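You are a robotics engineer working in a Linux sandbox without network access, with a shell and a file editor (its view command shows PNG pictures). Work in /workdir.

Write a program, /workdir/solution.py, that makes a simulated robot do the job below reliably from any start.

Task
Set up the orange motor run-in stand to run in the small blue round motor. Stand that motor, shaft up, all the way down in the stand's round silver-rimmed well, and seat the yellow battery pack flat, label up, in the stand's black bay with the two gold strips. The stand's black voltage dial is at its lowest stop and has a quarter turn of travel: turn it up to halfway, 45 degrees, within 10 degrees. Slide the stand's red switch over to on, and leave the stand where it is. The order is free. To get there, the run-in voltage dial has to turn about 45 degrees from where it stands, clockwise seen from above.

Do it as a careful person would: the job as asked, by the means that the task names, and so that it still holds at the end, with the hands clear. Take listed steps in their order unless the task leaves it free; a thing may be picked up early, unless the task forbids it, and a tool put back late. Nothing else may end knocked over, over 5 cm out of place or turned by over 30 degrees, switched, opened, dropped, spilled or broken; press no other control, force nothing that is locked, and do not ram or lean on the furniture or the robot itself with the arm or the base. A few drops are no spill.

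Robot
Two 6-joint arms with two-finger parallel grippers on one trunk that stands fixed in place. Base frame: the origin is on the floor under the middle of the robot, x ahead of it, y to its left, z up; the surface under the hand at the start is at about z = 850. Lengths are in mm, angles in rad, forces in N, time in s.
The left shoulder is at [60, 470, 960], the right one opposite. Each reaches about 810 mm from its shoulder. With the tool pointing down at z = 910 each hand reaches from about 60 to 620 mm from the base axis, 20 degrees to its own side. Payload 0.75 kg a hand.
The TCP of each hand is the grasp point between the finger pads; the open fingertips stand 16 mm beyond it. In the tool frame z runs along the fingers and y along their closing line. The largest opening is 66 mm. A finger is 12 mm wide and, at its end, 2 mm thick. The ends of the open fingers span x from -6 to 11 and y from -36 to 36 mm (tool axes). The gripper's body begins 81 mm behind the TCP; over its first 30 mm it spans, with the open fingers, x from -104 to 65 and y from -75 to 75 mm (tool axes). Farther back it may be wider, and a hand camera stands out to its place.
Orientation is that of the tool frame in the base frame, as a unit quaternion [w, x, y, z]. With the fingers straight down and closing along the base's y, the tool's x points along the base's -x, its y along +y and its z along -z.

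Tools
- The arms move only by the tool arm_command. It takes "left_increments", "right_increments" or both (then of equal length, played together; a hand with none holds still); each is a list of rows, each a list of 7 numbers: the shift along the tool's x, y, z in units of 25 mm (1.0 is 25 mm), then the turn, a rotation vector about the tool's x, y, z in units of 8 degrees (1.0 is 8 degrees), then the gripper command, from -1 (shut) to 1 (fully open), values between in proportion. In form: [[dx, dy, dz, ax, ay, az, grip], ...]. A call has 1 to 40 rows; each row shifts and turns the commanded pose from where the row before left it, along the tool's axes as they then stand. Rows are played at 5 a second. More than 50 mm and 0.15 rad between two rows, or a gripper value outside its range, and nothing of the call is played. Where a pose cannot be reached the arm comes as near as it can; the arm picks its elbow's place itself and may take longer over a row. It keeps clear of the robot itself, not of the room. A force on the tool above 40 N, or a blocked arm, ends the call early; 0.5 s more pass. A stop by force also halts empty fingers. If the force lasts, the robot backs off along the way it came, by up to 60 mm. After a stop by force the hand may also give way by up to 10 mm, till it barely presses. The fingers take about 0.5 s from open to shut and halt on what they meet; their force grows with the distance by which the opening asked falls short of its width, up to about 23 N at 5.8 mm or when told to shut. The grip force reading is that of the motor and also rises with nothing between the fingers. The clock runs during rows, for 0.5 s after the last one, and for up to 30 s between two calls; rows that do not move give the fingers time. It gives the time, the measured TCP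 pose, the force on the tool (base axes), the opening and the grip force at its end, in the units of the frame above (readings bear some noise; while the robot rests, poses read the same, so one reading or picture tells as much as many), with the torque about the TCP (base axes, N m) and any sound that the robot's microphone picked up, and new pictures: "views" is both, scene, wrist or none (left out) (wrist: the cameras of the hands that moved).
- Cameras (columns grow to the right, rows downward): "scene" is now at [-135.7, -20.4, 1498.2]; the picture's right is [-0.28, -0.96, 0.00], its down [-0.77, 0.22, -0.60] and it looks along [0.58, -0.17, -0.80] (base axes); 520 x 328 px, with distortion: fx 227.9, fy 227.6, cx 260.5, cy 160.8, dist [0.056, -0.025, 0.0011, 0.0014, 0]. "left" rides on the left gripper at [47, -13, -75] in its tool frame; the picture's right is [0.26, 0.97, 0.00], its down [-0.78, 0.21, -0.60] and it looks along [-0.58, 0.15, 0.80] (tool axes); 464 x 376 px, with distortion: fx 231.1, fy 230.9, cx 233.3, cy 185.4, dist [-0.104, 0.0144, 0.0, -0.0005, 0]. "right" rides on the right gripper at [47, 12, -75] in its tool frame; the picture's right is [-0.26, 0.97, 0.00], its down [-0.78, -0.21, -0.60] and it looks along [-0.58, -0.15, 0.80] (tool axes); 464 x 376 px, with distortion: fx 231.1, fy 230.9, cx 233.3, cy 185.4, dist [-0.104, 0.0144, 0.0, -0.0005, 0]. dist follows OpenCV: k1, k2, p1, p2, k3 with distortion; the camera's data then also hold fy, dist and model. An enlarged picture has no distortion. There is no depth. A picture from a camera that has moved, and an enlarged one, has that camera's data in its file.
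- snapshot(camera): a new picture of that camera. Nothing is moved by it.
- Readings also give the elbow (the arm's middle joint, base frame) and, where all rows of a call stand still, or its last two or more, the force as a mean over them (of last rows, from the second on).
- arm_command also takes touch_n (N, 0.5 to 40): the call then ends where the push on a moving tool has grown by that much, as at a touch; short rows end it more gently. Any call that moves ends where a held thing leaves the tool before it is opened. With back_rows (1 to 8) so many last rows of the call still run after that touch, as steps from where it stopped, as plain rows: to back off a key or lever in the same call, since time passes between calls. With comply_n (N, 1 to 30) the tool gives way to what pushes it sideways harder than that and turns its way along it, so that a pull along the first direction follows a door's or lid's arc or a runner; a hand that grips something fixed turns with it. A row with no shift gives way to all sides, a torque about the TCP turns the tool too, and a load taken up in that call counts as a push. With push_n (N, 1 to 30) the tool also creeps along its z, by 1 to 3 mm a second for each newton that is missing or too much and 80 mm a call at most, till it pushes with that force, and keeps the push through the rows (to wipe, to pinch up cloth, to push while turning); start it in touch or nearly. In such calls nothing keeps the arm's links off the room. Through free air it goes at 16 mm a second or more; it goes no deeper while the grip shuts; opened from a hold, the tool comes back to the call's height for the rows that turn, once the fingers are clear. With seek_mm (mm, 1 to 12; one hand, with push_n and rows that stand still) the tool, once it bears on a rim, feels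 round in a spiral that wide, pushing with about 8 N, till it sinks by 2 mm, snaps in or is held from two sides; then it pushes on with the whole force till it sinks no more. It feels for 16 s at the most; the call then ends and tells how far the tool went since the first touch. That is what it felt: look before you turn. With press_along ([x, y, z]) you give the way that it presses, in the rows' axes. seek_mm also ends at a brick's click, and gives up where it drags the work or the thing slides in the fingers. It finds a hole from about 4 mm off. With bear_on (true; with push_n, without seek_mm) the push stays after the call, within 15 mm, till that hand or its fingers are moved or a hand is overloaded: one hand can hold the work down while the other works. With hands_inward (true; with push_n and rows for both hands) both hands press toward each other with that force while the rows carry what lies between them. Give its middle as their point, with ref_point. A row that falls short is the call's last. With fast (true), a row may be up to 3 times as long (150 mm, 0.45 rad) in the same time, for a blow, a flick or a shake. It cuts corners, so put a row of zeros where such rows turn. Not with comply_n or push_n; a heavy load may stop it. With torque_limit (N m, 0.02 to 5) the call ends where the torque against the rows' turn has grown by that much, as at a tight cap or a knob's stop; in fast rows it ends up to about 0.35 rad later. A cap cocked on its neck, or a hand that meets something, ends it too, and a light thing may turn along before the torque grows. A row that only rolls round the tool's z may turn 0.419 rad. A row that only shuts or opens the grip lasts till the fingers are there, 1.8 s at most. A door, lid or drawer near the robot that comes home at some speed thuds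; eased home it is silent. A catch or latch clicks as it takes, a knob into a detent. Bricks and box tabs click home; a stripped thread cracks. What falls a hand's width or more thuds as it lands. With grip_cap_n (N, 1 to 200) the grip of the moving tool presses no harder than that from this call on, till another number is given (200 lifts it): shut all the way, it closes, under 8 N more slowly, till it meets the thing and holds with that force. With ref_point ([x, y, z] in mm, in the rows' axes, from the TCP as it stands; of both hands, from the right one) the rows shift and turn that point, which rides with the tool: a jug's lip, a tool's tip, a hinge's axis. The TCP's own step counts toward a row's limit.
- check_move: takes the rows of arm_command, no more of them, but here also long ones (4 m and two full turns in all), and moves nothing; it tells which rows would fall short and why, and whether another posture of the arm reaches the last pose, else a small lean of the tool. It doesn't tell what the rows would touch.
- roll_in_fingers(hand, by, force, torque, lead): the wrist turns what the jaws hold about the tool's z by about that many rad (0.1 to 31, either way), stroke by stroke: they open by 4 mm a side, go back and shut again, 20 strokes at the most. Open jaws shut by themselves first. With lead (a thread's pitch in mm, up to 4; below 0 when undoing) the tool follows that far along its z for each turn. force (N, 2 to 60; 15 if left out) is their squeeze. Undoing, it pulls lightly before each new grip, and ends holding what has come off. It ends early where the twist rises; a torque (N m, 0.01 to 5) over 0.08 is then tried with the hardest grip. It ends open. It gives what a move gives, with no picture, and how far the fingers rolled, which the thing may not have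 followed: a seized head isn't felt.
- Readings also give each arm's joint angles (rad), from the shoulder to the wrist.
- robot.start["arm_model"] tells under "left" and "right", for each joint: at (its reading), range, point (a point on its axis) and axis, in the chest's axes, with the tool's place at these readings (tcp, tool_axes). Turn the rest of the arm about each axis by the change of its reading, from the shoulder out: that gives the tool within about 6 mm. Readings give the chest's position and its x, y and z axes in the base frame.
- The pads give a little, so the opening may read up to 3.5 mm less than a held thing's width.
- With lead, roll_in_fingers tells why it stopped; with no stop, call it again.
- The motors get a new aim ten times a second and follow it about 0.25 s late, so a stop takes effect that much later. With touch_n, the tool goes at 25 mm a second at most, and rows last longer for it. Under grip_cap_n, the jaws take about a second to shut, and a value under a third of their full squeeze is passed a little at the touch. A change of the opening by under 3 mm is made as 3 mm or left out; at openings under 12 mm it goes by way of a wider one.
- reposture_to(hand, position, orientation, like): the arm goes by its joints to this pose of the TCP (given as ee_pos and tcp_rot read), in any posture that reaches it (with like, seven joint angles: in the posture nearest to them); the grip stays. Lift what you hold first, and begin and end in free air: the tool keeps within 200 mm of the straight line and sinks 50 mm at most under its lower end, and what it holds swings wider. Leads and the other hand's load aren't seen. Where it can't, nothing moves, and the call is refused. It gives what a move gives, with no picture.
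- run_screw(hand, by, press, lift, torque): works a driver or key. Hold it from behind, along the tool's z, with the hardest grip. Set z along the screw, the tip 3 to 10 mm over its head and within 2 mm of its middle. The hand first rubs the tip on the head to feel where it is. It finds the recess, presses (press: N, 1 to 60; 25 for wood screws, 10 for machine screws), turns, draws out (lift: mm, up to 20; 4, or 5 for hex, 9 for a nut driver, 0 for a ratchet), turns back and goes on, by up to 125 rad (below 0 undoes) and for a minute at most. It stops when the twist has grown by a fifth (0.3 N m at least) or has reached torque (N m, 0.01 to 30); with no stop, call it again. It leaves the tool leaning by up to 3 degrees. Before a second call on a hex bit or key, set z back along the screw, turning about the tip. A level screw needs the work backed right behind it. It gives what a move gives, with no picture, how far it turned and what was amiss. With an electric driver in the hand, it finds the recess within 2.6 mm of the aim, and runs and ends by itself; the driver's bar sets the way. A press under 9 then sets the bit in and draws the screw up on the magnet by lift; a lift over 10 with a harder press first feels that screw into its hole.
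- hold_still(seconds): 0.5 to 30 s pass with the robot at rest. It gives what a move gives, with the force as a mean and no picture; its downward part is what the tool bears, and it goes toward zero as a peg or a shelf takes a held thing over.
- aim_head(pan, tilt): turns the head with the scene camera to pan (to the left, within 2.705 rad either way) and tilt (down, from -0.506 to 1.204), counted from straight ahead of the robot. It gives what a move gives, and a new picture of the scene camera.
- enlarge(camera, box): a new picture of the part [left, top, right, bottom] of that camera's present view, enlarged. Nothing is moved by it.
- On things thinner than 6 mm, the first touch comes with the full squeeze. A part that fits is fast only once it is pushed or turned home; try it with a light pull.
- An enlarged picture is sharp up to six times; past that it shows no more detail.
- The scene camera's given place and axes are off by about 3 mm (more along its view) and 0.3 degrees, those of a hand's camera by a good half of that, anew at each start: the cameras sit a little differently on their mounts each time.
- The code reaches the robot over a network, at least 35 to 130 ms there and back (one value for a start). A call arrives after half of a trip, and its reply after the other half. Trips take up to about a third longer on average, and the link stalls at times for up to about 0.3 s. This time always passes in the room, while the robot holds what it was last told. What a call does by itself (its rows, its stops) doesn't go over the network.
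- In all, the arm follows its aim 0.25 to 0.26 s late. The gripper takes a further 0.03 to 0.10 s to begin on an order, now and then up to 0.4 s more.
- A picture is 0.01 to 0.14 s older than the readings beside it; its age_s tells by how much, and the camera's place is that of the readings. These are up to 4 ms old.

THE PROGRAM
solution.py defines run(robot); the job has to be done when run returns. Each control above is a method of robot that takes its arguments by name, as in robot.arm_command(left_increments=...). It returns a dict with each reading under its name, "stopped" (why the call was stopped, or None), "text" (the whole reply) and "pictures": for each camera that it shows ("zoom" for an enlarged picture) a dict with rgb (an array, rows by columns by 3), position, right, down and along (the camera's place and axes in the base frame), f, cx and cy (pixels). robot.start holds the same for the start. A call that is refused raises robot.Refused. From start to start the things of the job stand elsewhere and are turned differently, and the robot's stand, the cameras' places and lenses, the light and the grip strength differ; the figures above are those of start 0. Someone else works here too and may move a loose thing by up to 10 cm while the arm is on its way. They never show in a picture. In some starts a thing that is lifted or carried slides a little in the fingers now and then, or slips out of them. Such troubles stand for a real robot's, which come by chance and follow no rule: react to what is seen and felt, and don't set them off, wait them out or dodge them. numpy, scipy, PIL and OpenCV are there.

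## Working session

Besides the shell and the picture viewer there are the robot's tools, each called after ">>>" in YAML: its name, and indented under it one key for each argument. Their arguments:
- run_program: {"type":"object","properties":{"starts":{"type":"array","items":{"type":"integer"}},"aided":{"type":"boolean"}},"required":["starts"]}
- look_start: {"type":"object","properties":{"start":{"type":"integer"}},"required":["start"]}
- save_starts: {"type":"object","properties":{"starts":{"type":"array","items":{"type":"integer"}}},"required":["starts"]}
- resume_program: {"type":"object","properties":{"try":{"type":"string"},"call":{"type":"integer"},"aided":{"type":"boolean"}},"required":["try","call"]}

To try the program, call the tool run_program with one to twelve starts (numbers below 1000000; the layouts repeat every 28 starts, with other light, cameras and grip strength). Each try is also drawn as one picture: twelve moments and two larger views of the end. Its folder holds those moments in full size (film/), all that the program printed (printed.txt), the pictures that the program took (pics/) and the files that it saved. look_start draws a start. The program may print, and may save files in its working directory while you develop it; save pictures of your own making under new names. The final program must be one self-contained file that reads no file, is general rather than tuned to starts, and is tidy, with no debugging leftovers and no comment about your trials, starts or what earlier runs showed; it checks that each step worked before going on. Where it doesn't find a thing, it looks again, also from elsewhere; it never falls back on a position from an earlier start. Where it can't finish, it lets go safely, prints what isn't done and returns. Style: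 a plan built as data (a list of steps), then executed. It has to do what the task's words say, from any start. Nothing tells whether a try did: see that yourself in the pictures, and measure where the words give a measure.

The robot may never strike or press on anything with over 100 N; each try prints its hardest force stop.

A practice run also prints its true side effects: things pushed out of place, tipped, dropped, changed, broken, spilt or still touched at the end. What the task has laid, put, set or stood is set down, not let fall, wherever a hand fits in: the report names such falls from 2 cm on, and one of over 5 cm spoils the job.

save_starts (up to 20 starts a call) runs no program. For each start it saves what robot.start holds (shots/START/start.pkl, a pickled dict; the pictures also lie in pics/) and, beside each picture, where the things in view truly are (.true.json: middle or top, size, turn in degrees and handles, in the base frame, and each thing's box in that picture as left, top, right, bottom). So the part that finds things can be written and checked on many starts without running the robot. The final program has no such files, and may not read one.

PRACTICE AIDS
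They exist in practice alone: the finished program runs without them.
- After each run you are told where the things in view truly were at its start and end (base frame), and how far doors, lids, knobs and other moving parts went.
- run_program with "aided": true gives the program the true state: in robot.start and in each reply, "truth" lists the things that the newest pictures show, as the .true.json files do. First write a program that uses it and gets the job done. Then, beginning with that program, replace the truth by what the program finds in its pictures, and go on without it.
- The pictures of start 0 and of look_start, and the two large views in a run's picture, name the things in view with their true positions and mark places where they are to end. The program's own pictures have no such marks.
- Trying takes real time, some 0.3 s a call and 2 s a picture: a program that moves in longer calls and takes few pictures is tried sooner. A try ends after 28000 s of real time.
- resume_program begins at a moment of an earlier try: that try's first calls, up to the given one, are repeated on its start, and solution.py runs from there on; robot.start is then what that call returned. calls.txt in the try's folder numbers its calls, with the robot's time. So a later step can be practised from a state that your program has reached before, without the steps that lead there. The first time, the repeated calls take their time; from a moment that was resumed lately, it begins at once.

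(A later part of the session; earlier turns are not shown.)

>>> run_program:
  starts: [56,57,58,59,60,61,62,63,64,65,66,67]

```text
start 56: the program ran to its end; ended at 191 s after 180 calls; force stops 0; side effects: none; picture: runs/019_start56/film.png
truly, at the start (base frame, mm): brushed motor middle [441.0, -320.0, 866.0], turned 177.0 degrees; run-in stand motor well top [420.0, -98.0, 876.0], turned -90.0 degrees; battery pack middle [268.0, 102.0, 858.0], turned 60.0 degrees; run-in stand pack bay top [414.0, 0.0, 878.0], turned -90.0 degrees; run-in voltage dial middle [374.0, -54.0, 884.0], turned to 0.0 degrees (shut 0.0, open 90.0); run-in stand switch middle [371.0, -3.0, 880.0], slid to 0.0 (shut 0.0, open 8.0); motor run-in stand middle [400.0, -50.0, 871.0], turned -90.0 degrees; battery pack middle [515.0, -80.0, 858.0], turned -10.0 degrees; battery pack middle [520.0, -350.0, 858.0], turned -20.0 degrees; brushed motor middle [590.0, 80.0, 866.0], turned -90.0 degrees; charger mode dial middle [620.0, -220.0, 894.0], turned to 0.0 degrees (shut 0.0, open 90.0); battery pack middle [580.0, -50.0, 858.0], turned -82.0 degrees; charger start key middle [622.0, -258.0, 888.0], slid to -0.0 (shut 0.0, open 2.0); pack charger middle [640.0, -210.0, 873.0], turned -90.0 degrees
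truly, at the end (base frame, mm): brushed motor middle [420.0, -99.0, 892.0], turned -89.0 degrees; run-in stand motor well top [421.0, -99.0, 876.0], turned -89.0 degrees; battery pack middle [412.0, -2.0, 886.0], turned -89.0 degrees; run-in stand pack bay top [413.0, -2.0, 878.0], turned -89.0 degrees; run-in voltage dial middle [374.0, -56.0, 884.0], turned to 45.1 degrees (shut 0.0, open 90.0); run-in stand switch middle [371.0, -13.0, 880.0], slid to 8.0 (shut 0.0, open 8.0); battery pack middle [520.0, -350.0, 858.0], turned -20.0 degrees; ribbed front wheel middle [540.0, 400.0, 877.0], turned 0.0 degrees; front suspension arm middle [538.0, 437.0, 875.0], turned to -0.1 degrees (shut -2.0, open 11.0); front suspension arm middle [536.0, 514.0, 875.0], turned to -0.1 degrees (shut -2.0, open 11.0); motor shaft middle [420.0, -99.0, 913.0], turned to 29599.3 degrees (shut 0.0, open 360.0); ribbed front wheel middle [538.0, 548.0, 877.0], turned -3.0 degrees
truly, parts that move: run-in voltage dial turns from 0 (shut) to 90 (open) degrees: 0 at the start, 0 to 45.1 on the way, 45.1 at the end; run-in stand switch slides from 0 (shut) to 8 (open) mm: 0 at the start, 0 to 8 on the way, 8 at the end; charger mode dial turns from 0 (shut) to 90 (open) degrees: 0 at the start, 0 to 0 on the way, 0 at the end; charger start key slides from 0 (shut) to 2 (open) mm: -0 at the start, -0 to -0 on the way, -0 at the end; front suspension arm turns from -2 (shut) to 11 (open) degrees: -0.1 at the start, -0.1 to -0.1 on the way, -0.1 at the end; steering bellcrank turns from -25 (shut) to 25 (open) degrees: -0 at the start, -0 to -0 on the way, -0 at the end; front suspension arm turns from -2 (shut) to 11 (open) degrees: -0.1 at the start, -0.1 to -0.1 on the way, -0.1 at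 the end; front suspension arm turns from -2 (shut) to 11 (open) degrees: -0.1 at the start, -0.1 to -0.1 on the way, -0.1 at the end
Trouble before the battery pack lies in the bay: the battery pack isn't seen where it was expected
Done: the battery pack lies in the bay.
Done: the motor stands in the well.
Done: the dial is at halfway.
Done: the switch is on.
calls 180 t 189.5 cpu 14

start 57: the program ran to its end; ended at 142 s after 163 calls; force stops 0; side effects: none; picture: runs/019_start57/film.png
truly, at the start (base frame, mm): brushed motor middle [345.0, -164.0, 866.0], turned -86.0 degrees; run-in stand motor well top [420.0, -98.0, 876.0], turned -90.0 degrees; battery pack middle [309.0, 150.0, 858.0], turned -53.0 degrees; run-in stand pack bay top [414.0, 0.0, 878.0], turned -90.0 degrees; run-in voltage dial middle [374.0, -54.0, 884.0], turned to 0.0 degrees (shut 0.0, open 90.0); motor run-in stand middle [400.0, -50.0, 871.0], turned -90.0 degrees; battery pack middle [515.0, -80.0, 858.0], turned -10.0 degrees; brushed motor middle [590.0, 80.0, 866.0], turned -90.0 degrees; battery pack middle [580.0, -50.0, 858.0], turned -82.0 degrees; battery pack middle [520.0, -350.0, 858.0], turned -20.0 degrees; charger mode dial middle [620.0, -220.0, 894.0], turned to 0.0 degrees (shut 0.0, open 90.0); cross wrench middle [615.0, 221.0, 854.0], turned -104.0 degrees; charger start key middle [622.0, -258.0, 888.0], slid to -0.0 (shut 0.0, open 2.0)
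truly, at the end (base frame, mm): brushed motor middle [420.0, -98.0, 892.0], turned -91.0 degrees; run-in stand motor well top [420.0, -98.0, 876.0], turned -90.0 degrees; battery pack middle [414.0, 2.0, 886.0], turned -90.0 degrees; run-in stand pack bay top [414.0, 0.0, 878.0], turned -90.0 degrees; run-in voltage dial middle [374.0, -54.0, 884.0], turned to 46.1 degrees (shut 0.0, open 90.0); run-in stand switch middle [371.0, -11.0, 880.0], slid to 8.0 (shut 0.0, open 8.0); ribbed front wheel middle [540.0, 400.0, 877.0], turned 0.0 degrees; front suspension arm middle [538.0, 437.0, 875.0], turned to -0.1 degrees (shut -2.0, open 11.0); battery pack middle [520.0, -350.0, 858.0], turned -20.0 degrees; front suspension arm middle [536.0, 514.0, 875.0], turned to -0.1 degrees (shut -2.0, open 11.0); motor shaft middle [420.0, -98.0, 913.0], turned to 29030.8 degrees (shut 0.0, open 360.0); ribbed front wheel middle [538.0, 548.0, 877.0], turned -3.0 degrees
truly, parts that move: run-in voltage dial turns from 0 (shut) to 90 (open) degrees: 0 at the start, 0 to 46.1 on the way, 46.1 at the end; charger mode dial turns from 0 (shut) to 90 (open) degrees: 0 at the start, 0 to 0 on the way, 0 at the end; charger start key slides from 0 (shut) to 2 (open) mm: -0 at the start, -0 to -0 on the way, -0 at the end; front suspension arm turns from -2 (shut) to 11 (open) degrees: -0.1 at the start, -0.1 to -0.1 on the way, -0.1 at the end; front suspension arm turns from -2 (shut) to 11 (open) degrees: -0.1 at the start, -0.1 to -0.1 on the way, -0.1 at the end; run-in stand switch slides from 0 (shut) to 8 (open) mm: 0 at the start, 0 to 8 on the way, 8 at the end; motor shaft turns from 0 (shut) to 360 (open) degrees: 0 at the start, 0 to 29030.8 on the way, 29030.8 at the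 end; tie rod slides from -7 (shut) to 7 (open) mm: -0 at the start, -0 to -0 on the way, -0 at the end
Done: the battery pack lies in the bay.
Done: the motor stands in the well.
Done: the dial is at halfway.
Done: the switch is on.
calls 163 t 140.9 cpu 13

start 58: the program ran to its end; ended at 162 s after 180 calls; force stops 0; side effects: none; picture: runs/019_start58/film.png
truly, at the start (base frame, mm): brushed motor middle [304.0, -233.0, 866.0], turned 101.0 degrees; run-in stand motor well top [420.0, -98.0, 876.0], turned -90.0 degrees; battery pack middle [291.0, -13.0, 858.0], turned 178.0 degrees; run-in stand pack bay top [414.0, 0.0, 878.0], turned -90.0 degrees; run-in voltage dial middle [374.0, -54.0, 884.0], turned to 0.0 degrees (shut 0.0, open 90.0); run-in stand switch middle [371.0, -3.0, 880.0], slid to 0.0 (shut 0.0, open 8.0); motor run-in stand middle [400.0, -50.0, 871.0], turned -90.0 degrees; battery pack middle [515.0, -80.0, 858.0], turned -10.0 degrees; battery pack middle [520.0, -350.0, 858.0], turned -20.0 degrees; brushed motor middle [590.0, 80.0, 866.0], turned -90.0 degrees; battery pack middle [580.0, -50.0, 858.0], turned -82.0 degrees; charger mode dial middle [620.0, -220.0, 894.0], turned to 0.0 degrees (shut 0.0, open 90.0); charger start key middle [622.0, -258.0, 888.0], slid to -0.0 (shut 0.0, open 2.0); pack charger middle [640.0, -210.0, 873.0], turned -90.0 degrees; cross wrench middle [615.0, 221.0, 854.0], turned -104.0 degrees
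truly, at the end (base frame, mm): brushed motor middle [420.0, -100.0, 892.0], turned 92.0 degrees; run-in stand motor well top [420.0, -99.0, 876.0], turned -89.0 degrees; battery pack middle [413.0, -2.0, 886.0], turned -88.0 degrees; run-in stand pack bay top [412.0, -1.0, 878.0], turned -89.0 degrees; run-in voltage dial middle [373.0, -56.0, 884.0], turned to 46.1 degrees (shut 0.0, open 90.0); run-in stand switch middle [370.0, -13.0, 880.0], slid to 8.0 (shut 0.0, open 8.0); battery pack middle [520.0, -350.0, 858.0], turned -20.0 degrees; ribbed front wheel middle [540.0, 400.0, 877.0], turned 0.0 degrees; front suspension arm middle [538.0, 437.0, 875.0], turned to -0.1 degrees (shut -2.0, open 11.0); front suspension arm middle [536.0, 514.0, 875.0], turned to -0.1 degrees (shut -2.0, open 11.0); motor shaft middle [420.0, -100.0, 913.0], turned to -57121.9 degrees (shut 0.0, open 360.0); ribbed front wheel middle [538.0, 548.0, 877.0], turned -3.0 degrees
truly, parts that move: run-in voltage dial turns from 0 (shut) to 90 (open) degrees: 0 at the start, 0 to 46.1 on the way, 46.1 at the end; run-in stand switch slides from 0 (shut) to 8 (open) mm: 0 at the start, 0 to 8 on the way, 8 at the end; charger mode dial turns from 0 (shut) to 90 (open) degrees: 0 at the start, 0 to 0 on the way, 0 at the end; charger start key slides from 0 (shut) to 2 (open) mm: -0 at the start, -0 to -0 on the way, -0 at the end; front suspension arm turns from -2 (shut) to 11 (open) degrees: -0.1 at the start, -0.1 to -0.1 on the way, -0.1 at the end; front suspension arm turns from -2 (shut) to 11 (open) degrees: -0.1 at the start, -0.1 to -0.1 on the way, -0.1 at the end; tie rod slides from -7 (shut) to 7 (open) mm: -0 at the start, -0 to -0 on the way, -0 at the end; steering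 knuckle turns from -25 (shut) to 25 (open) degrees: -0 at the start, -0 to -0 on the way, -0 at the end
Done: the battery pack lies in the bay.
Done: the motor stands in the well.
Done: the dial is at halfway.
Done: the switch is on.
calls 180 t 160.1 cpu 12

start 59: the program ran to its end; ended at 175 s after 181 calls; force stops 0; side effects: none; picture: runs/019_start59/film.png
truly, at the start (base frame, mm): brushed motor middle [415.0, -339.0, 866.0], turned 12.0 degrees; run-in stand motor well top [420.0, -98.0, 876.0], turned -90.0 degrees; battery pack middle [410.0, 169.0, 858.0], turned 94.0 degrees; run-in stand pack bay top [414.0, 0.0, 878.0], turned -90.0 degrees; run-in voltage dial middle [374.0, -54.0, 884.0], turned to 0.0 degrees (shut 0.0, open 90.0); run-in stand switch middle [372.0, -3.0, 880.0], slid to 0.0 (shut 0.0, open 8.0); motor run-in stand middle [400.0, -50.0, 871.0], turned -90.0 degrees; battery pack middle [515.0, -80.0, 858.0], turned -10.0 degrees; battery pack middle [520.0, -350.0, 858.0], turned -20.0 degrees; charger mode dial middle [620.0, -220.0, 894.0], turned to 0.0 degrees (shut 0.0, open 90.0); battery pack middle [580.0, -50.0, 858.0], turned -82.0 degrees; charger start key middle [622.0, -258.0, 888.0], slid to -0.0 (shut 0.0, open 2.0); brushed motor middle [590.0, 80.0, 866.0], turned -90.0 degrees; pack charger middle [640.0, -210.0, 873.0], turned -90.0 degrees; cross wrench middle [615.0, 221.0, 854.0], turned -104.0 degrees
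truly, at the end (base frame, mm): brushed motor middle [420.0, -98.0, 892.0], turned -89.0 degrees; run-in stand motor well top [420.0, -98.0, 876.0], turned -90.0 degrees; battery pack middle [414.0, 0.0, 886.0], turned -90.0 degrees; run-in stand pack bay top [414.0, 0.0, 878.0], turned -90.0 degrees; run-in voltage dial middle [374.0, -55.0, 884.0], turned to 45.7 degrees (shut 0.0, open 90.0); run-in stand switch middle [371.0, -12.0, 880.0], slid to 8.0 (shut 0.0, open 8.0); battery pack middle [520.0, -350.0, 858.0], turned -20.0 degrees; ribbed front wheel middle [540.0, 400.0, 877.0], turned 0.0 degrees; front suspension arm middle [538.0, 437.0, 875.0], turned to -0.1 degrees (shut -2.0, open 11.0); front suspension arm middle [536.0, 514.0, 875.0], turned to -0.1 degrees (shut -2.0, open 11.0); motor shaft middle [420.0, -98.0, 913.0], turned to 28488.9 degrees (shut 0.0, open 360.0); ribbed front wheel middle [538.0, 548.0, 877.0], turned -3.0 degrees
truly, parts that move: run-in voltage dial turns from 0 (shut) to 90 (open) degrees: 0 at the start, 0 to 45.7 on the way, 45.7 at the end; run-in stand switch slides from 0 (shut) to 8 (open) mm: 0 at the start, 0 to 8 on the way, 8 at the end; charger mode dial turns from 0 (shut) to 90 (open) degrees: 0 at the start, 0 to 0 on the way, 0 at the end; charger start key slides from 0 (shut) to 2 (open) mm: -0 at the start, -0 to -0 on the way, -0 at the end; front suspension arm turns from -2 (shut) to 11 (open) degrees: -0.1 at the start, -0.1 to -0.1 on the way, -0.1 at the end; front suspension arm turns from -2 (shut) to 11 (open) degrees: -0.1 at the start, -0.1 to -0.1 on the way, -0.1 at the end; front suspension arm turns from -2 (shut) to 11 (open) degrees: -0.1 at the start, -0.1 to -0.1 on the way,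 -0.1 at the end; tie rod slides from -7 (shut) to 7 (open) mm: -0 at the start, -0 to -0 on the way, -0 at the end
Trouble before the motor stands in the well: the motor isn't seen where it was expected
Done: the battery pack lies in the bay.
Done: the motor stands in the well.
Done: the dial is at halfway.
Done: the switch is on.
calls 181 t 173.4 cpu 15

start 60: the program ran to its end; ended at 215 s after 241 calls; force stops 0; side effects: none; picture: runs/019_start60/film.png
truly, at the start (base frame, mm): brushed motor middle [301.0, -261.0, 866.0], turned 135.0 degrees; run-in stand motor well top [420.0, -148.0, 876.0], turned -90.0 degrees; battery pack middle [342.0, 185.0, 858.0], turned 54.0 degrees; run-in stand pack bay top [414.0, -50.0, 878.0], turned -90.0 degrees; run-in voltage dial middle [374.0, -104.0, 884.0], turned to 0.0 degrees (shut 0.0, open 90.0); run-in stand switch middle [372.0, -53.0, 880.0], slid to 0.0 (shut 0.0, open 8.0); motor run-in stand middle [400.0, -100.0, 871.0], turned -90.0 degrees; battery pack middle [515.0, -130.0, 858.0], turned -10.0 degrees; brushed motor middle [590.0, 30.0, 866.0], turned -90.0 degrees; battery pack middle [580.0, -100.0, 858.0], turned -82.0 degrees; cross wrench middle [615.0, 171.0, 854.0], turned -104.0 degrees
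truly, at the end (base frame, mm): brushed motor middle [420.0, -147.0, 892.0], turned 90.0 degrees; run-in stand motor well top [420.0, -148.0, 876.0], turned -90.0 degrees; battery pack middle [414.0, -49.0, 886.0], turned -91.0 degrees; run-in stand pack bay top [414.0, -50.0, 878.0], turned -90.0 degrees; run-in voltage dial middle [374.0, -104.0, 884.0], turned to 45.8 degrees (shut 0.0, open 90.0); run-in stand switch middle [372.0, -61.0, 880.0], slid to 8.0 (shut 0.0, open 8.0); motor shaft middle [420.0, -147.0, 913.0], turned to -27213.9 degrees (shut 0.0, open 360.0); battery pack middle [520.0, -400.0, 858.0], turned -20.0 degrees; front suspension arm middle [538.0, 387.0, 875.0], turned to -0.1 degrees (shut -2.0, open 11.0); front suspension arm middle [536.0, 464.0, 875.0], turned to -0.1 degrees (shut -2.0, open 11.0); ribbed front wheel middle [540.0, 350.0, 877.0], turned 0.0 degrees; ribbed front wheel middle [538.0, 498.0, 877.0], turned -3.0 degrees; motor run-in stand middle [400.0, -100.0, 871.0], turned -90.0 degrees
truly, parts that move: run-in voltage dial turns from 0 (shut) to 90 (open) degrees: 0 at the start, 0 to 45.8 on the way, 45.8 at the end; run-in stand switch slides from 0 (shut) to 8 (open) mm: 0 at the start, 0 to 8 on the way, 8 at the end; front suspension arm turns from -2 (shut) to 11 (open) degrees: -0.1 at the start, -0.1 to -0.1 on the way, -0.1 at the end; front suspension arm turns from -2 (shut) to 11 (open) degrees: -0.1 at the start, -0.1 to -0.1 on the way, -0.1 at the end; steering knuckle turns from -25 (shut) to 25 (open) degrees: -0 at the start, -0 to -0 on the way, -0 at the end; tie rod slides from -7 (shut) to 7 (open) mm: -0 at the start, -0 to -0 on the way, -0 at the end; drag link slides from -6 (shut)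 to 6 (open) mm: -0 at the start, -0 to -0 on the way, -0 at the end; servo horn turns from -30 (shut) to 30 (open) degrees: -0 at the start, -0 to -0 on the way, -0 at the end
Trouble before the battery pack lies in the bay: the left arm ended its move early: stopped in row 6 (left hand): the held thing left the tool; the commanded pose is now the measured one
Done: the battery pack lies in the bay.
Done: the motor stands in the well.
Done: the dial is at halfway.
Done: the switch is on.
calls 241 t 213.2 cpu 20

start 61: the program ran to its end; ended at 168 s after 176 calls; force stops 0; side effects: none; picture: runs/019_start61/film.png
truly, at the start (base frame, mm): brushed motor middle [334.0, -161.0, 866.0], turned -71.0 degrees; run-in stand motor well top [420.0, -98.0, 876.0], turned -90.0 degrees; battery pack middle [273.0, 117.0, 858.0], turned 44.0 degrees; run-in stand pack bay top [414.0, 0.0, 878.0], turned -90.0 degrees; run-in voltage dial middle [374.0, -54.0, 884.0], turned to 0.0 degrees (shut 0.0, open 90.0); run-in stand switch middle [372.0, -3.0, 880.0], slid to 0.0 (shut 0.0, open 8.0); motor run-in stand middle [400.0, -50.0, 871.0], turned -90.0 degrees; battery pack middle [515.0, -80.0, 858.0], turned -10.0 degrees; brushed motor middle [590.0, 80.0, 866.0], turned -90.0 degrees; battery pack middle [580.0, -50.0, 858.0], turned -82.0 degrees; battery pack middle [520.0, -350.0, 858.0], turned -20.0 degrees; charger mode dial middle [620.0, -220.0, 894.0], turned to 0.0 degrees (shut 0.0, open 90.0); charger start key middle [622.0, -258.0, 888.0], slid to -0.0 (shut 0.0, open 2.0); cross wrench middle [615.0, 221.0, 854.0], turned -104.0 degrees
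truly, at the end (base frame, mm): brushed motor middle [421.0, -99.0, 892.0], turned -92.0 degrees; run-in stand motor well top [420.0, -99.0, 876.0], turned -90.0 degrees; battery pack middle [412.0, -1.0, 886.0], turned -89.0 degrees; run-in stand pack bay top [414.0, -1.0, 878.0], turned -90.0 degrees; run-in voltage dial middle [374.0, -55.0, 884.0], turned to 45.1 degrees (shut 0.0, open 90.0); run-in stand switch middle [371.0, -12.0, 880.0], slid to 8.0 (shut 0.0, open 8.0); ribbed front wheel middle [540.0, 400.0, 877.0], turned 0.0 degrees; front suspension arm middle [538.0, 437.0, 875.0], turned to -0.1 degrees (shut -2.0, open 11.0); battery pack middle [520.0, -350.0, 858.0], turned -20.0 degrees; front suspension arm middle [536.0, 514.0, 875.0], turned to -0.1 degrees (shut -2.0, open 11.0); motor shaft middle [421.0, -99.0, 913.0], turned to 29536.0 degrees (shut 0.0, open 360.0); ribbed front wheel middle [538.0, 548.0, 877.0], turned -3.0 degrees
truly, parts that move: run-in voltage dial turns from 0 (shut) to 90 (open) degrees: 0 at the start, 0 to 45.1 on the way, 45.1 at the end; run-in stand switch slides from 0 (shut) to 8 (open) mm: 0 at the start, 0 to 8 on the way, 8 at the end; charger mode dial turns from 0 (shut) to 90 (open) degrees: 0 at the start, 0 to 0 on the way, 0 at the end; charger start key slides from 0 (shut) to 2 (open) mm: -0 at the start, -0 to -0 on the way, -0 at the end; front suspension arm turns from -2 (shut) to 11 (open) degrees: -0.1 at the start, -0.1 to -0.1 on the way, -0.1 at the end; front suspension arm turns from -2 (shut) to 11 (open) degrees: -0.1 at the start, -0.1 to -0.1 on the way, -0.1 at the end; motor shaft turns from 0 (shut) to 360 (open) degrees: 0 at the start, 0 to 29536 on the way, 29536 at the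 end; tie rod slides from -7 (shut) to 7 (open) mm: -0 at the start, -0 to -0 on the way, -0 at the end
Trouble before the battery pack lies in the bay: the battery pack isn't seen where it was expected
Done: the battery pack lies in the bay.
Done: the motor stands in the well.
Done: the dial is at halfway.
Done: the switch is on.
calls 176 t 166.8 cpu 15

start 62: the program ran to its end; ended at 167 s after 182 calls; force stops 0; side effects: none; picture: runs/019_start62/film.png
truly, at the start (base frame, mm): brushed motor middle [446.0, -175.0, 866.0], turned 113.0 degrees; run-in stand motor well top [470.0, -98.0, 876.0], turned -90.0 degrees; battery pack middle [423.0, 202.0, 858.0], turned -62.0 degrees; run-in stand pack bay top [464.0, 0.0, 878.0], turned -90.0 degrees; run-in voltage dial middle [424.0, -54.0, 884.0], turned to 0.0 degrees (shut 0.0, open 90.0); motor run-in stand middle [450.0, -50.0, 871.0], turned -90.0 degrees; battery pack middle [565.0, -80.0, 858.0], turned -10.0 degrees; brushed motor middle [640.0, 80.0, 866.0], turned -90.0 degrees
truly, at the end (base frame, mm): brushed motor middle [471.0, -98.0, 892.0], turned 90.0 degrees; run-in stand motor well top [470.0, -99.0, 876.0], turned -90.0 degrees; battery pack middle [464.0, -1.0, 886.0], turned -90.0 degrees; run-in stand pack bay top [464.0, -1.0, 878.0], turned -90.0 degrees; run-in voltage dial middle [424.0, -55.0, 884.0], turned to 46.0 degrees (shut 0.0, open 90.0); run-in stand switch middle [421.0, -12.0, 880.0], slid to 8.0 (shut 0.0, open 8.0); battery pack middle [570.0, -350.0, 858.0], turned -20.0 degrees; ribbed front wheel middle [590.0, 400.0, 877.0], turned 0.0 degrees; front suspension arm middle [588.0, 437.0, 875.0], turned to -0.1 degrees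 (shut -2.0, open 11.0); motor shaft middle [471.0, -98.0, 913.0], turned to -34656.9 degrees (shut 0.0, open 360.0); front suspension arm middle [586.0, 514.0, 875.0], turned to -0.1 degrees (shut -2.0, open 11.0)
truly, parts that move: run-in voltage dial turns from 0 (shut) to 90 (open) degrees: 0 at the start, 0 to 46 on the way, 46 at the end; front suspension arm turns from -2 (shut) to 11 (open) degrees: -0.1 at the start, -0.1 to -0.1 on the way, -0.1 at the end; front suspension arm turns from -2 (shut) to 11 (open) degrees: -0.1 at the start, -0.1 to -0.1 on the way, -0.1 at the end; run-in stand switch slides from 0 (shut) to 8 (open) mm: 0 at the start, 0 to 8 on the way, 8 at the end; motor shaft turns from 0 (shut) to 360 (open) degrees: 0 at the start, -34656.9 to 0 on the way, -34656.9 at the end; tie rod slides from -7 (shut) to 7 (open) mm: -0 at the start, -0 to -0 on the way, -0 at the end; steering knuckle turns from -25 (shut) to 25 (open) degrees: -0 at the start, -0 to -0 on the way, -0 at the end; charger mode dial turns from 0 (shut) to 90 (open) degrees: 0 at the start, 0 to 0 on the way, 0 at the end
Done: the battery pack lies in the bay.
Done: the motor stands in the well.
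Done: the dial is at halfway.
Done: the switch is on.
calls 182 t 163.3 cpu 14

start 63: the program ran to its end; ended at 197 s after 239 calls; force stops 0; side effects: none; picture: runs/019_start63/film.png
truly, at the start (base frame, mm): brushed motor middle [425.0, -212.0, 866.0], turned -143.0 degrees; run-in stand motor well top [470.0, -48.0, 876.0], turned -90.0 degrees; battery pack middle [409.0, 253.0, 858.0], turned -130.0 degrees; run-in stand pack bay top [464.0, 50.0, 878.0], turned -90.0 degrees; run-in voltage dial middle [424.0, -4.0, 884.0], turned to 0.0 degrees (shut 0.0, open 90.0); run-in stand switch middle [422.0, 47.0, 880.0], slid to 0.0 (shut 0.0, open 8.0); motor run-in stand middle [450.0, 0.0, 871.0], turned -90.0 degrees; battery pack middle [565.0, -30.0, 858.0], turned -10.0 degrees; battery pack middle [570.0, -300.0, 858.0], turned -20.0 degrees; brushed motor middle [640.0, 130.0, 866.0], turned -90.0 degrees
truly, at the end (base frame, mm): brushed motor middle [470.0, -50.0, 892.0], turned -90.0 degrees; run-in stand motor well top [470.0, -49.0, 876.0], turned -90.0 degrees; battery pack middle [464.0, 50.0, 886.0], turned -90.0 degrees; run-in stand pack bay top [464.0, 49.0, 878.0], turned -90.0 degrees; run-in voltage dial middle [424.0, -5.0, 884.0], turned to 44.3 degrees (shut 0.0, open 90.0); run-in stand switch middle [421.0, 38.0, 880.0], slid to 8.0 (shut 0.0, open 8.0); ribbed front wheel middle [590.0, 450.0, 877.0], turned 0.0 degrees; battery pack middle [570.0, -300.0, 858.0], turned -20.0 degrees; front suspension arm middle [588.0, 487.0, 875.0], turned to -0.1 degrees (shut -2.0, open 11.0)
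truly, parts that move: run-in voltage dial turns from 0 (shut) to 90 (open) degrees: 0 at the start, 0 to 44.3 on the way, 44.3 at the end; run-in stand switch slides from 0 (shut) to 8 (open) mm: 0 at the start, 0 to 8 on the way, 8 at the end; front suspension arm turns from -2 (shut) to 11 (open) degrees: -0.1 at the start, -0.1 to -0.1 on the way, -0.1 at the end; tie rod slides from -7 (shut) to 7 (open) mm: -0 at the start, -0 to -0 on the way, -0 at the end; front suspension arm turns from -2 (shut) to 11 (open) degrees: -0.1 at the start, -0.1 to -0.1 on the way, -0.1 at the end; front suspension arm turns from -2 (shut) to 11 (open) degrees: -0.1 at the start, -0.1 to -0.1 on the way, -0.1 at the end; charger mode dial turns from 0 (shut) to 90 (open) degrees: 0 at the start, 0 to 0 on the way, 0 at the end; charger start key slides from 0 (shut) to 2 (open) mm: -0 at the start, -0 to -0 on the way, -0 at the end
Trouble before the battery pack lies in the bay: the battery pack isn't seen where it was expected
Trouble before the battery pack lies in the bay: the left arm ended its move early: stopped in row 5 (left hand): the held thing left the tool; the commanded pose is now the measured one
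Done: the battery pack lies in the bay.
Done: the motor stands in the well.
Done: the dial is at halfway.
Done: the switch is on.
calls 239 t 196.0 cpu 18

start 64: the program ran to its end; ended at 137 s after 170 calls; force stops 0; side effects: none; picture: runs/019_start64/film.png
truly, at the start (base frame, mm): brushed motor middle [319.0, -182.0, 866.0], turned -73.0 degrees; run-in stand motor well top [420.0, -98.0, 876.0], turned -90.0 degrees; battery pack middle [398.0, 83.0, 858.0], turned -80.0 degrees; run-in stand pack bay top [414.0, 0.0, 878.0], turned -90.0 degrees; run-in voltage dial middle [374.0, -54.0, 884.0], turned to 0.0 degrees (shut 0.0, open 90.0); motor run-in stand middle [400.0, -50.0, 871.0], turned -90.0 degrees; battery pack middle [515.0, -80.0, 858.0], turned -10.0 degrees; brushed motor middle [590.0, 80.0, 866.0], turned -90.0 degrees; battery pack middle [580.0, -50.0, 858.0], turned -82.0 degrees; battery pack middle [520.0, -350.0, 858.0], turned -20.0 degrees; charger mode dial middle [620.0, -220.0, 894.0], turned to 0.0 degrees (shut 0.0, open 90.0); charger start key middle [622.0, -258.0, 888.0], slid to -0.0 (shut 0.0, open 2.0); cross wrench middle [615.0, 221.0, 854.0], turned -104.0 degrees; pack charger middle [640.0, -210.0, 873.0], turned -90.0 degrees
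truly, at the end (base frame, mm): brushed motor middle [420.0, -99.0, 892.0], turned -88.0 degrees; run-in stand motor well top [420.0, -100.0, 876.0], turned -88.0 degrees; battery pack middle [411.0, -4.0, 886.0], turned -89.0 degrees; run-in stand pack bay top [412.0, -2.0, 878.0], turned -88.0 degrees; run-in voltage dial middle [373.0, -57.0, 884.0], turned to 46.2 degrees (shut 0.0, open 90.0); run-in stand switch middle [370.0, -14.0, 880.0], slid to 8.0 (shut 0.0, open 8.0); battery pack middle [520.0, -350.0, 858.0], turned -20.0 degrees; ribbed front wheel middle [540.0, 400.0, 877.0], turned 0.0 degrees; front suspension arm middle [538.0, 437.0, 875.0], turned to -0.1 degrees (shut -2.0, open 11.0); front suspension arm middle [536.0, 514.0, 875.0], turned to -0.1 degrees (shut -2.0, open 11.0); motor shaft middle [420.0, -99.0, 913.0], turned to 28692.0 degrees (shut 0.0, open 360.0); ribbed front wheel middle [538.0, 548.0, 877.0], turned -3.0 degrees
truly, parts that move: run-in voltage dial turns from 0 (shut) to 90 (open) degrees: 0 at the start, 0 to 46.2 on the way, 46.2 at the end; charger mode dial turns from 0 (shut) to 90 (open) degrees: 0 at the start, 0 to 0 on the way, 0 at the end; charger start key slides from 0 (shut) to 2 (open) mm: -0 at the start, -0 to -0 on the way, -0 at the end; front suspension arm turns from -2 (shut) to 11 (open) degrees: -0.1 at the start, -0.1 to -0.1 on the way, -0.1 at the end; front suspension arm turns from -2 (shut) to 11 (open) degrees: -0.1 at the start, -0.1 to -0.1 on the way, -0.1 at the end; run-in stand switch slides from 0 (shut) to 8 (open) mm: 0 at the start, 0 to 8 on the way, 8 at the end; motor shaft turns from 0 (shut) to 360 (open) degrees: -0 at the start, -0 to 28692 on the way, 28692 at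 the end; tie rod slides from -7 (shut) to 7 (open) mm: -0 at the start, -0 to -0 on the way, -0 at the end
Done: the battery pack lies in the bay.
Done: the motor stands in the well.
Done: the dial is at halfway.
Done: the switch is on.
calls 170 t 135.2 cpu 12

start 65: the program ran to its end; ended at 164 s after 167 calls; force stops 0; side effects: none; picture: runs/019_start65/film.png
truly, at the start (base frame, mm): brushed motor middle [437.0, -321.0, 866.0], turned 178.0 degrees; run-in stand motor well top [420.0, -98.0, 876.0], turned -90.0 degrees; battery pack middle [304.0, 151.0, 858.0], turned 75.0 degrees; run-in stand pack bay top [414.0, 0.0, 878.0], turned -90.0 degrees; run-in voltage dial middle [374.0, -54.0, 884.0], turned to 0.0 degrees (shut 0.0, open 90.0); run-in stand switch middle [372.0, -3.0, 880.0], slid to 0.0 (shut 0.0, open 8.0); motor run-in stand middle [400.0, -50.0, 871.0], turned -90.0 degrees; battery pack middle [515.0, -80.0, 858.0], turned -10.0 degrees; battery pack middle [520.0, -350.0, 858.0], turned -20.0 degrees; charger mode dial middle [620.0, -220.0, 894.0], turned to 0.0 degrees (shut 0.0, open 90.0); charger start key middle [622.0, -258.0, 888.0], slid to -0.0 (shut 0.0, open 2.0); battery pack middle [580.0, -50.0, 858.0], turned -82.0 degrees; brushed motor middle [590.0, 80.0, 866.0], turned -90.0 degrees; pack charger middle [640.0, -210.0, 873.0], turned -90.0 degrees; cross wrench middle [615.0, 221.0, 854.0], turned -104.0 degrees
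truly, at the end (base frame, mm): brushed motor middle [419.0, -99.0, 892.0], turned -89.0 degrees; run-in stand motor well top [420.0, -99.0, 876.0], turned -89.0 degrees; battery pack middle [412.0, -1.0, 886.0], turned -90.0 degrees; run-in stand pack bay top [412.0, -1.0, 878.0], turned -89.0 degrees; run-in voltage dial middle [373.0, -55.0, 884.0], turned to 44.2 degrees (shut 0.0, open 90.0); run-in stand switch middle [370.0, -12.0, 880.0], slid to 8.0 (shut 0.0, open 8.0); ribbed front wheel middle [540.0, 400.0, 877.0], turned 0.0 degrees; front suspension arm middle [538.0, 437.0, 875.0], turned to -0.1 degrees (shut -2.0, open 11.0); battery pack middle [520.0, -350.0, 858.0], turned -20.0 degrees; front suspension arm middle [536.0, 514.0, 875.0], turned to -0.1 degrees (shut -2.0, open 11.0); motor shaft middle [419.0, -99.0, 913.0], turned to 29876.7 degrees (shut 0.0, open 360.0); ribbed front wheel middle [538.0, 548.0, 877.0], turned -3.0 degrees
truly, parts that move: run-in voltage dial turns from 0 (shut) to 90 (open) degrees: 0 at the start, 0 to 44.2 on the way, 44.2 at the end; run-in stand switch slides from 0 (shut) to 8 (open) mm: 0 at the start, 0 to 8 on the way, 8 at the end; charger mode dial turns from 0 (shut) to 90 (open) degrees: 0 at the start, 0 to 0 on the way, 0 at the end; charger start key slides from 0 (shut) to 2 (open) mm: -0 at the start, -0 to -0 on the way, -0 at the end; front suspension arm turns from -2 (shut) to 11 (open) degrees: -0.1 at the start, -0.1 to -0.1 on the way, -0.1 at the end; front suspension arm turns from -2 (shut) to 11 (open) degrees: -0.1 at the start, -0.1 to -0.1 on the way, -0.1 at the end; tie rod slides from -7 (shut) to 7 (open) mm: -0 at the start, -0 to -0 on the way, -0 at the end; steering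 knuckle turns from -25 (shut) to 25 (open) degrees: -0 at the start, -0 to -0 on the way, -0 at the end
Done: the battery pack lies in the bay.
Done: the motor stands in the well.
Done: the dial is at halfway.
Done: the switch is on.
calls 167 t 162.8 cpu 12

start 66: the program ran to its end; ended at 141 s after 159 calls; force stops 0; side effects: none; picture: runs/019_start66/film.png
truly, at the start (base frame, mm): brushed motor middle [300.0, -177.0, 866.0], turned -13.0 degrees; run-in stand motor well top [420.0, -98.0, 876.0], turned -90.0 degrees; battery pack middle [417.0, 191.0, 858.0], turned -180.0 degrees; run-in stand pack bay top [414.0, 0.0, 878.0], turned -90.0 degrees; run-in voltage dial middle [374.0, -54.0, 884.0], turned to 0.0 degrees (shut 0.0, open 90.0); motor run-in stand middle [400.0, -50.0, 871.0], turned -90.0 degrees; battery pack middle [515.0, -80.0, 858.0], turned -10.0 degrees; battery pack middle [580.0, -50.0, 858.0], turned -82.0 degrees; battery pack middle [520.0, -350.0, 858.0], turned -20.0 degrees; brushed motor middle [590.0, 80.0, 866.0], turned -90.0 degrees; charger mode dial middle [620.0, -220.0, 894.0], turned to 0.0 degrees (shut 0.0, open 90.0); charger start key middle [622.0, -258.0, 888.0], slid to -0.0 (shut 0.0, open 2.0)
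truly, at the end (base frame, mm): brushed motor middle [420.0, -99.0, 892.0], turned -90.0 degrees; run-in stand motor well top [420.0, -98.0, 876.0], turned -90.0 degrees; battery pack middle [414.0, 0.0, 886.0], turned -90.0 degrees; run-in stand pack bay top [414.0, 0.0, 878.0], turned -90.0 degrees; run-in voltage dial middle [374.0, -54.0, 884.0], turned to 43.8 degrees (shut 0.0, open 90.0); run-in stand switch middle [372.0, -11.0, 880.0], slid to 8.0 (shut 0.0, open 8.0); battery pack middle [520.0, -350.0, 858.0], turned -20.0 degrees; ribbed front wheel middle [540.0, 400.0, 877.0], turned 0.0 degrees; front suspension arm middle [538.0, 437.0, 875.0], turned to -0.1 degrees (shut -2.0, open 11.0); front suspension arm middle [536.0, 514.0, 875.0], turned to -0.1 degrees (shut -2.0, open 11.0); motor shaft middle [420.0, -99.0, 913.0], turned to 28219.9 degrees (shut 0.0, open 360.0); ribbed front wheel middle [538.0, 548.0, 877.0], turned -3.0 degrees
truly, parts that move: run-in voltage dial turns from 0 (shut) to 90 (open) degrees: 0 at the start, 0 to 43.8 on the way, 43.8 at the end; charger mode dial turns from 0 (shut) to 90 (open) degrees: 0 at the start, 0 to 0 on the way, 0 at the end; charger start key slides from 0 (shut) to 2 (open) mm: -0 at the start, -0 to -0 on the way, -0 at the end; front suspension arm turns from -2 (shut) to 11 (open) degrees: -0.1 at the start, -0.1 to -0.1 on the way, -0.1 at the end; front suspension arm turns from -2 (shut) to 11 (open) degrees: -0.1 at the start, -0.1 to -0.1 on the way, -0.1 at the end; run-in stand switch slides from 0 (shut) to 8 (open) mm: 0 at the start, 0 to 8 on the way, 8 at the end; motor shaft turns from 0 (shut) to 360 (open) degrees: -0 at the start, -0 to 28219.9 on the way, 28219.9 at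 the end; tie rod slides from -7 (shut) to 7 (open) mm: -0 at the start, -0 to -0 on the way, -0 at the end
Done: the battery pack lies in the bay.
Done: the motor stands in the well.
Done: the dial is at halfway.
Done: the switch is on.
calls 159 t 139.9 cpu 11

start 67: the program ran to its end; ended at 157 s after 159 calls; force stops 0; side effects: none; picture: runs/019_start67/film.png
truly, at the start (base frame, mm): brushed motor middle [309.0, -148.0, 866.0], turned 158.0 degrees; run-in stand motor well top [420.0, -98.0, 876.0], turned -90.0 degrees; battery pack middle [271.0, 206.0, 858.0], turned 127.0 degrees; run-in stand pack bay top [414.0, 0.0, 878.0], turned -90.0 degrees; run-in voltage dial middle [374.0, -54.0, 884.0], turned to 0.0 degrees (shut 0.0, open 90.0); motor run-in stand middle [400.0, -50.0, 871.0], turned -90.0 degrees; battery pack middle [515.0, -80.0, 858.0], turned -10.0 degrees; battery pack middle [580.0, -50.0, 858.0], turned -82.0 degrees; brushed motor middle [590.0, 80.0, 866.0], turned -90.0 degrees; charger mode dial middle [620.0, -220.0, 894.0], turned to 0.0 degrees (shut 0.0, open 90.0); battery pack middle [520.0, -350.0, 858.0], turned -20.0 degrees; cross wrench middle [615.0, 221.0, 854.0], turned -104.0 degrees; charger start key middle [622.0, -258.0, 888.0], slid to -0.0 (shut 0.0, open 2.0)
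truly, at the end (base frame, mm): brushed motor middle [419.0, -101.0, 892.0], turned 90.0 degrees; run-in stand motor well top [420.0, -100.0, 876.0], turned -90.0 degrees; battery pack middle [414.0, 0.0, 886.0], turned -90.0 degrees; run-in stand pack bay top [414.0, -2.0, 878.0], turned -90.0 degrees; run-in voltage dial middle [374.0, -56.0, 884.0], turned to 45.5 degrees (shut 0.0, open 90.0); run-in stand switch middle [372.0, -13.0, 880.0], slid to 8.0 (shut 0.0, open 8.0); battery pack middle [520.0, -350.0, 858.0], turned -20.0 degrees; ribbed front wheel middle [540.0, 400.0, 877.0], turned 0.0 degrees; front suspension arm middle [538.0, 437.0, 875.0], turned to -0.1 degrees (shut -2.0, open 11.0); front suspension arm middle [536.0, 514.0, 875.0], turned to -0.1 degrees (shut -2.0, open 11.0); motor shaft middle [419.0, -101.0, 913.0], turned to -29637.1 degrees (shut 0.0, open 360.0); ribbed front wheel middle [538.0, 548.0, 877.0], turned -3.0 degrees
truly, parts that move: run-in voltage dial turns from 0 (shut) to 90 (open) degrees: 0 at the start, 0 to 45.5 on the way, 45.5 at the end; charger mode dial turns from 0 (shut) to 90 (open) degrees: 0 at the start, 0 to 0 on the way, 0 at the end; charger start key slides from 0 (shut) to 2 (open) mm: -0 at the start, -0 to -0 on the way, -0 at the end; front suspension arm turns from -2 (shut) to 11 (open) degrees: -0.1 at the start, -0.1 to -0.1 on the way, -0.1 at the end; front suspension arm turns from -2 (shut) to 11 (open) degrees: -0.1 at the start, -0.1 to -0.1 on the way, -0.1 at the end; run-in stand switch slides from 0 (shut) to 8 (open) mm: 0 at the start, 0 to 8 on the way, 8 at the end; motor shaft turns from 0 (shut) to 360 (open) degrees: 0 at the start, -29637.1 to 0 on the way, -29637.1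 at the end; tie rod slides from -7 (shut) to 7 (open) mm: -0 at the start, -0 to -0 on the way, -0 at the end
Done: the battery pack lies in the bay.
Done: the motor stands in the well.
Done: the dial is at halfway.
Done: the switch is on.
calls 159 t 154.7 cpu 12
```

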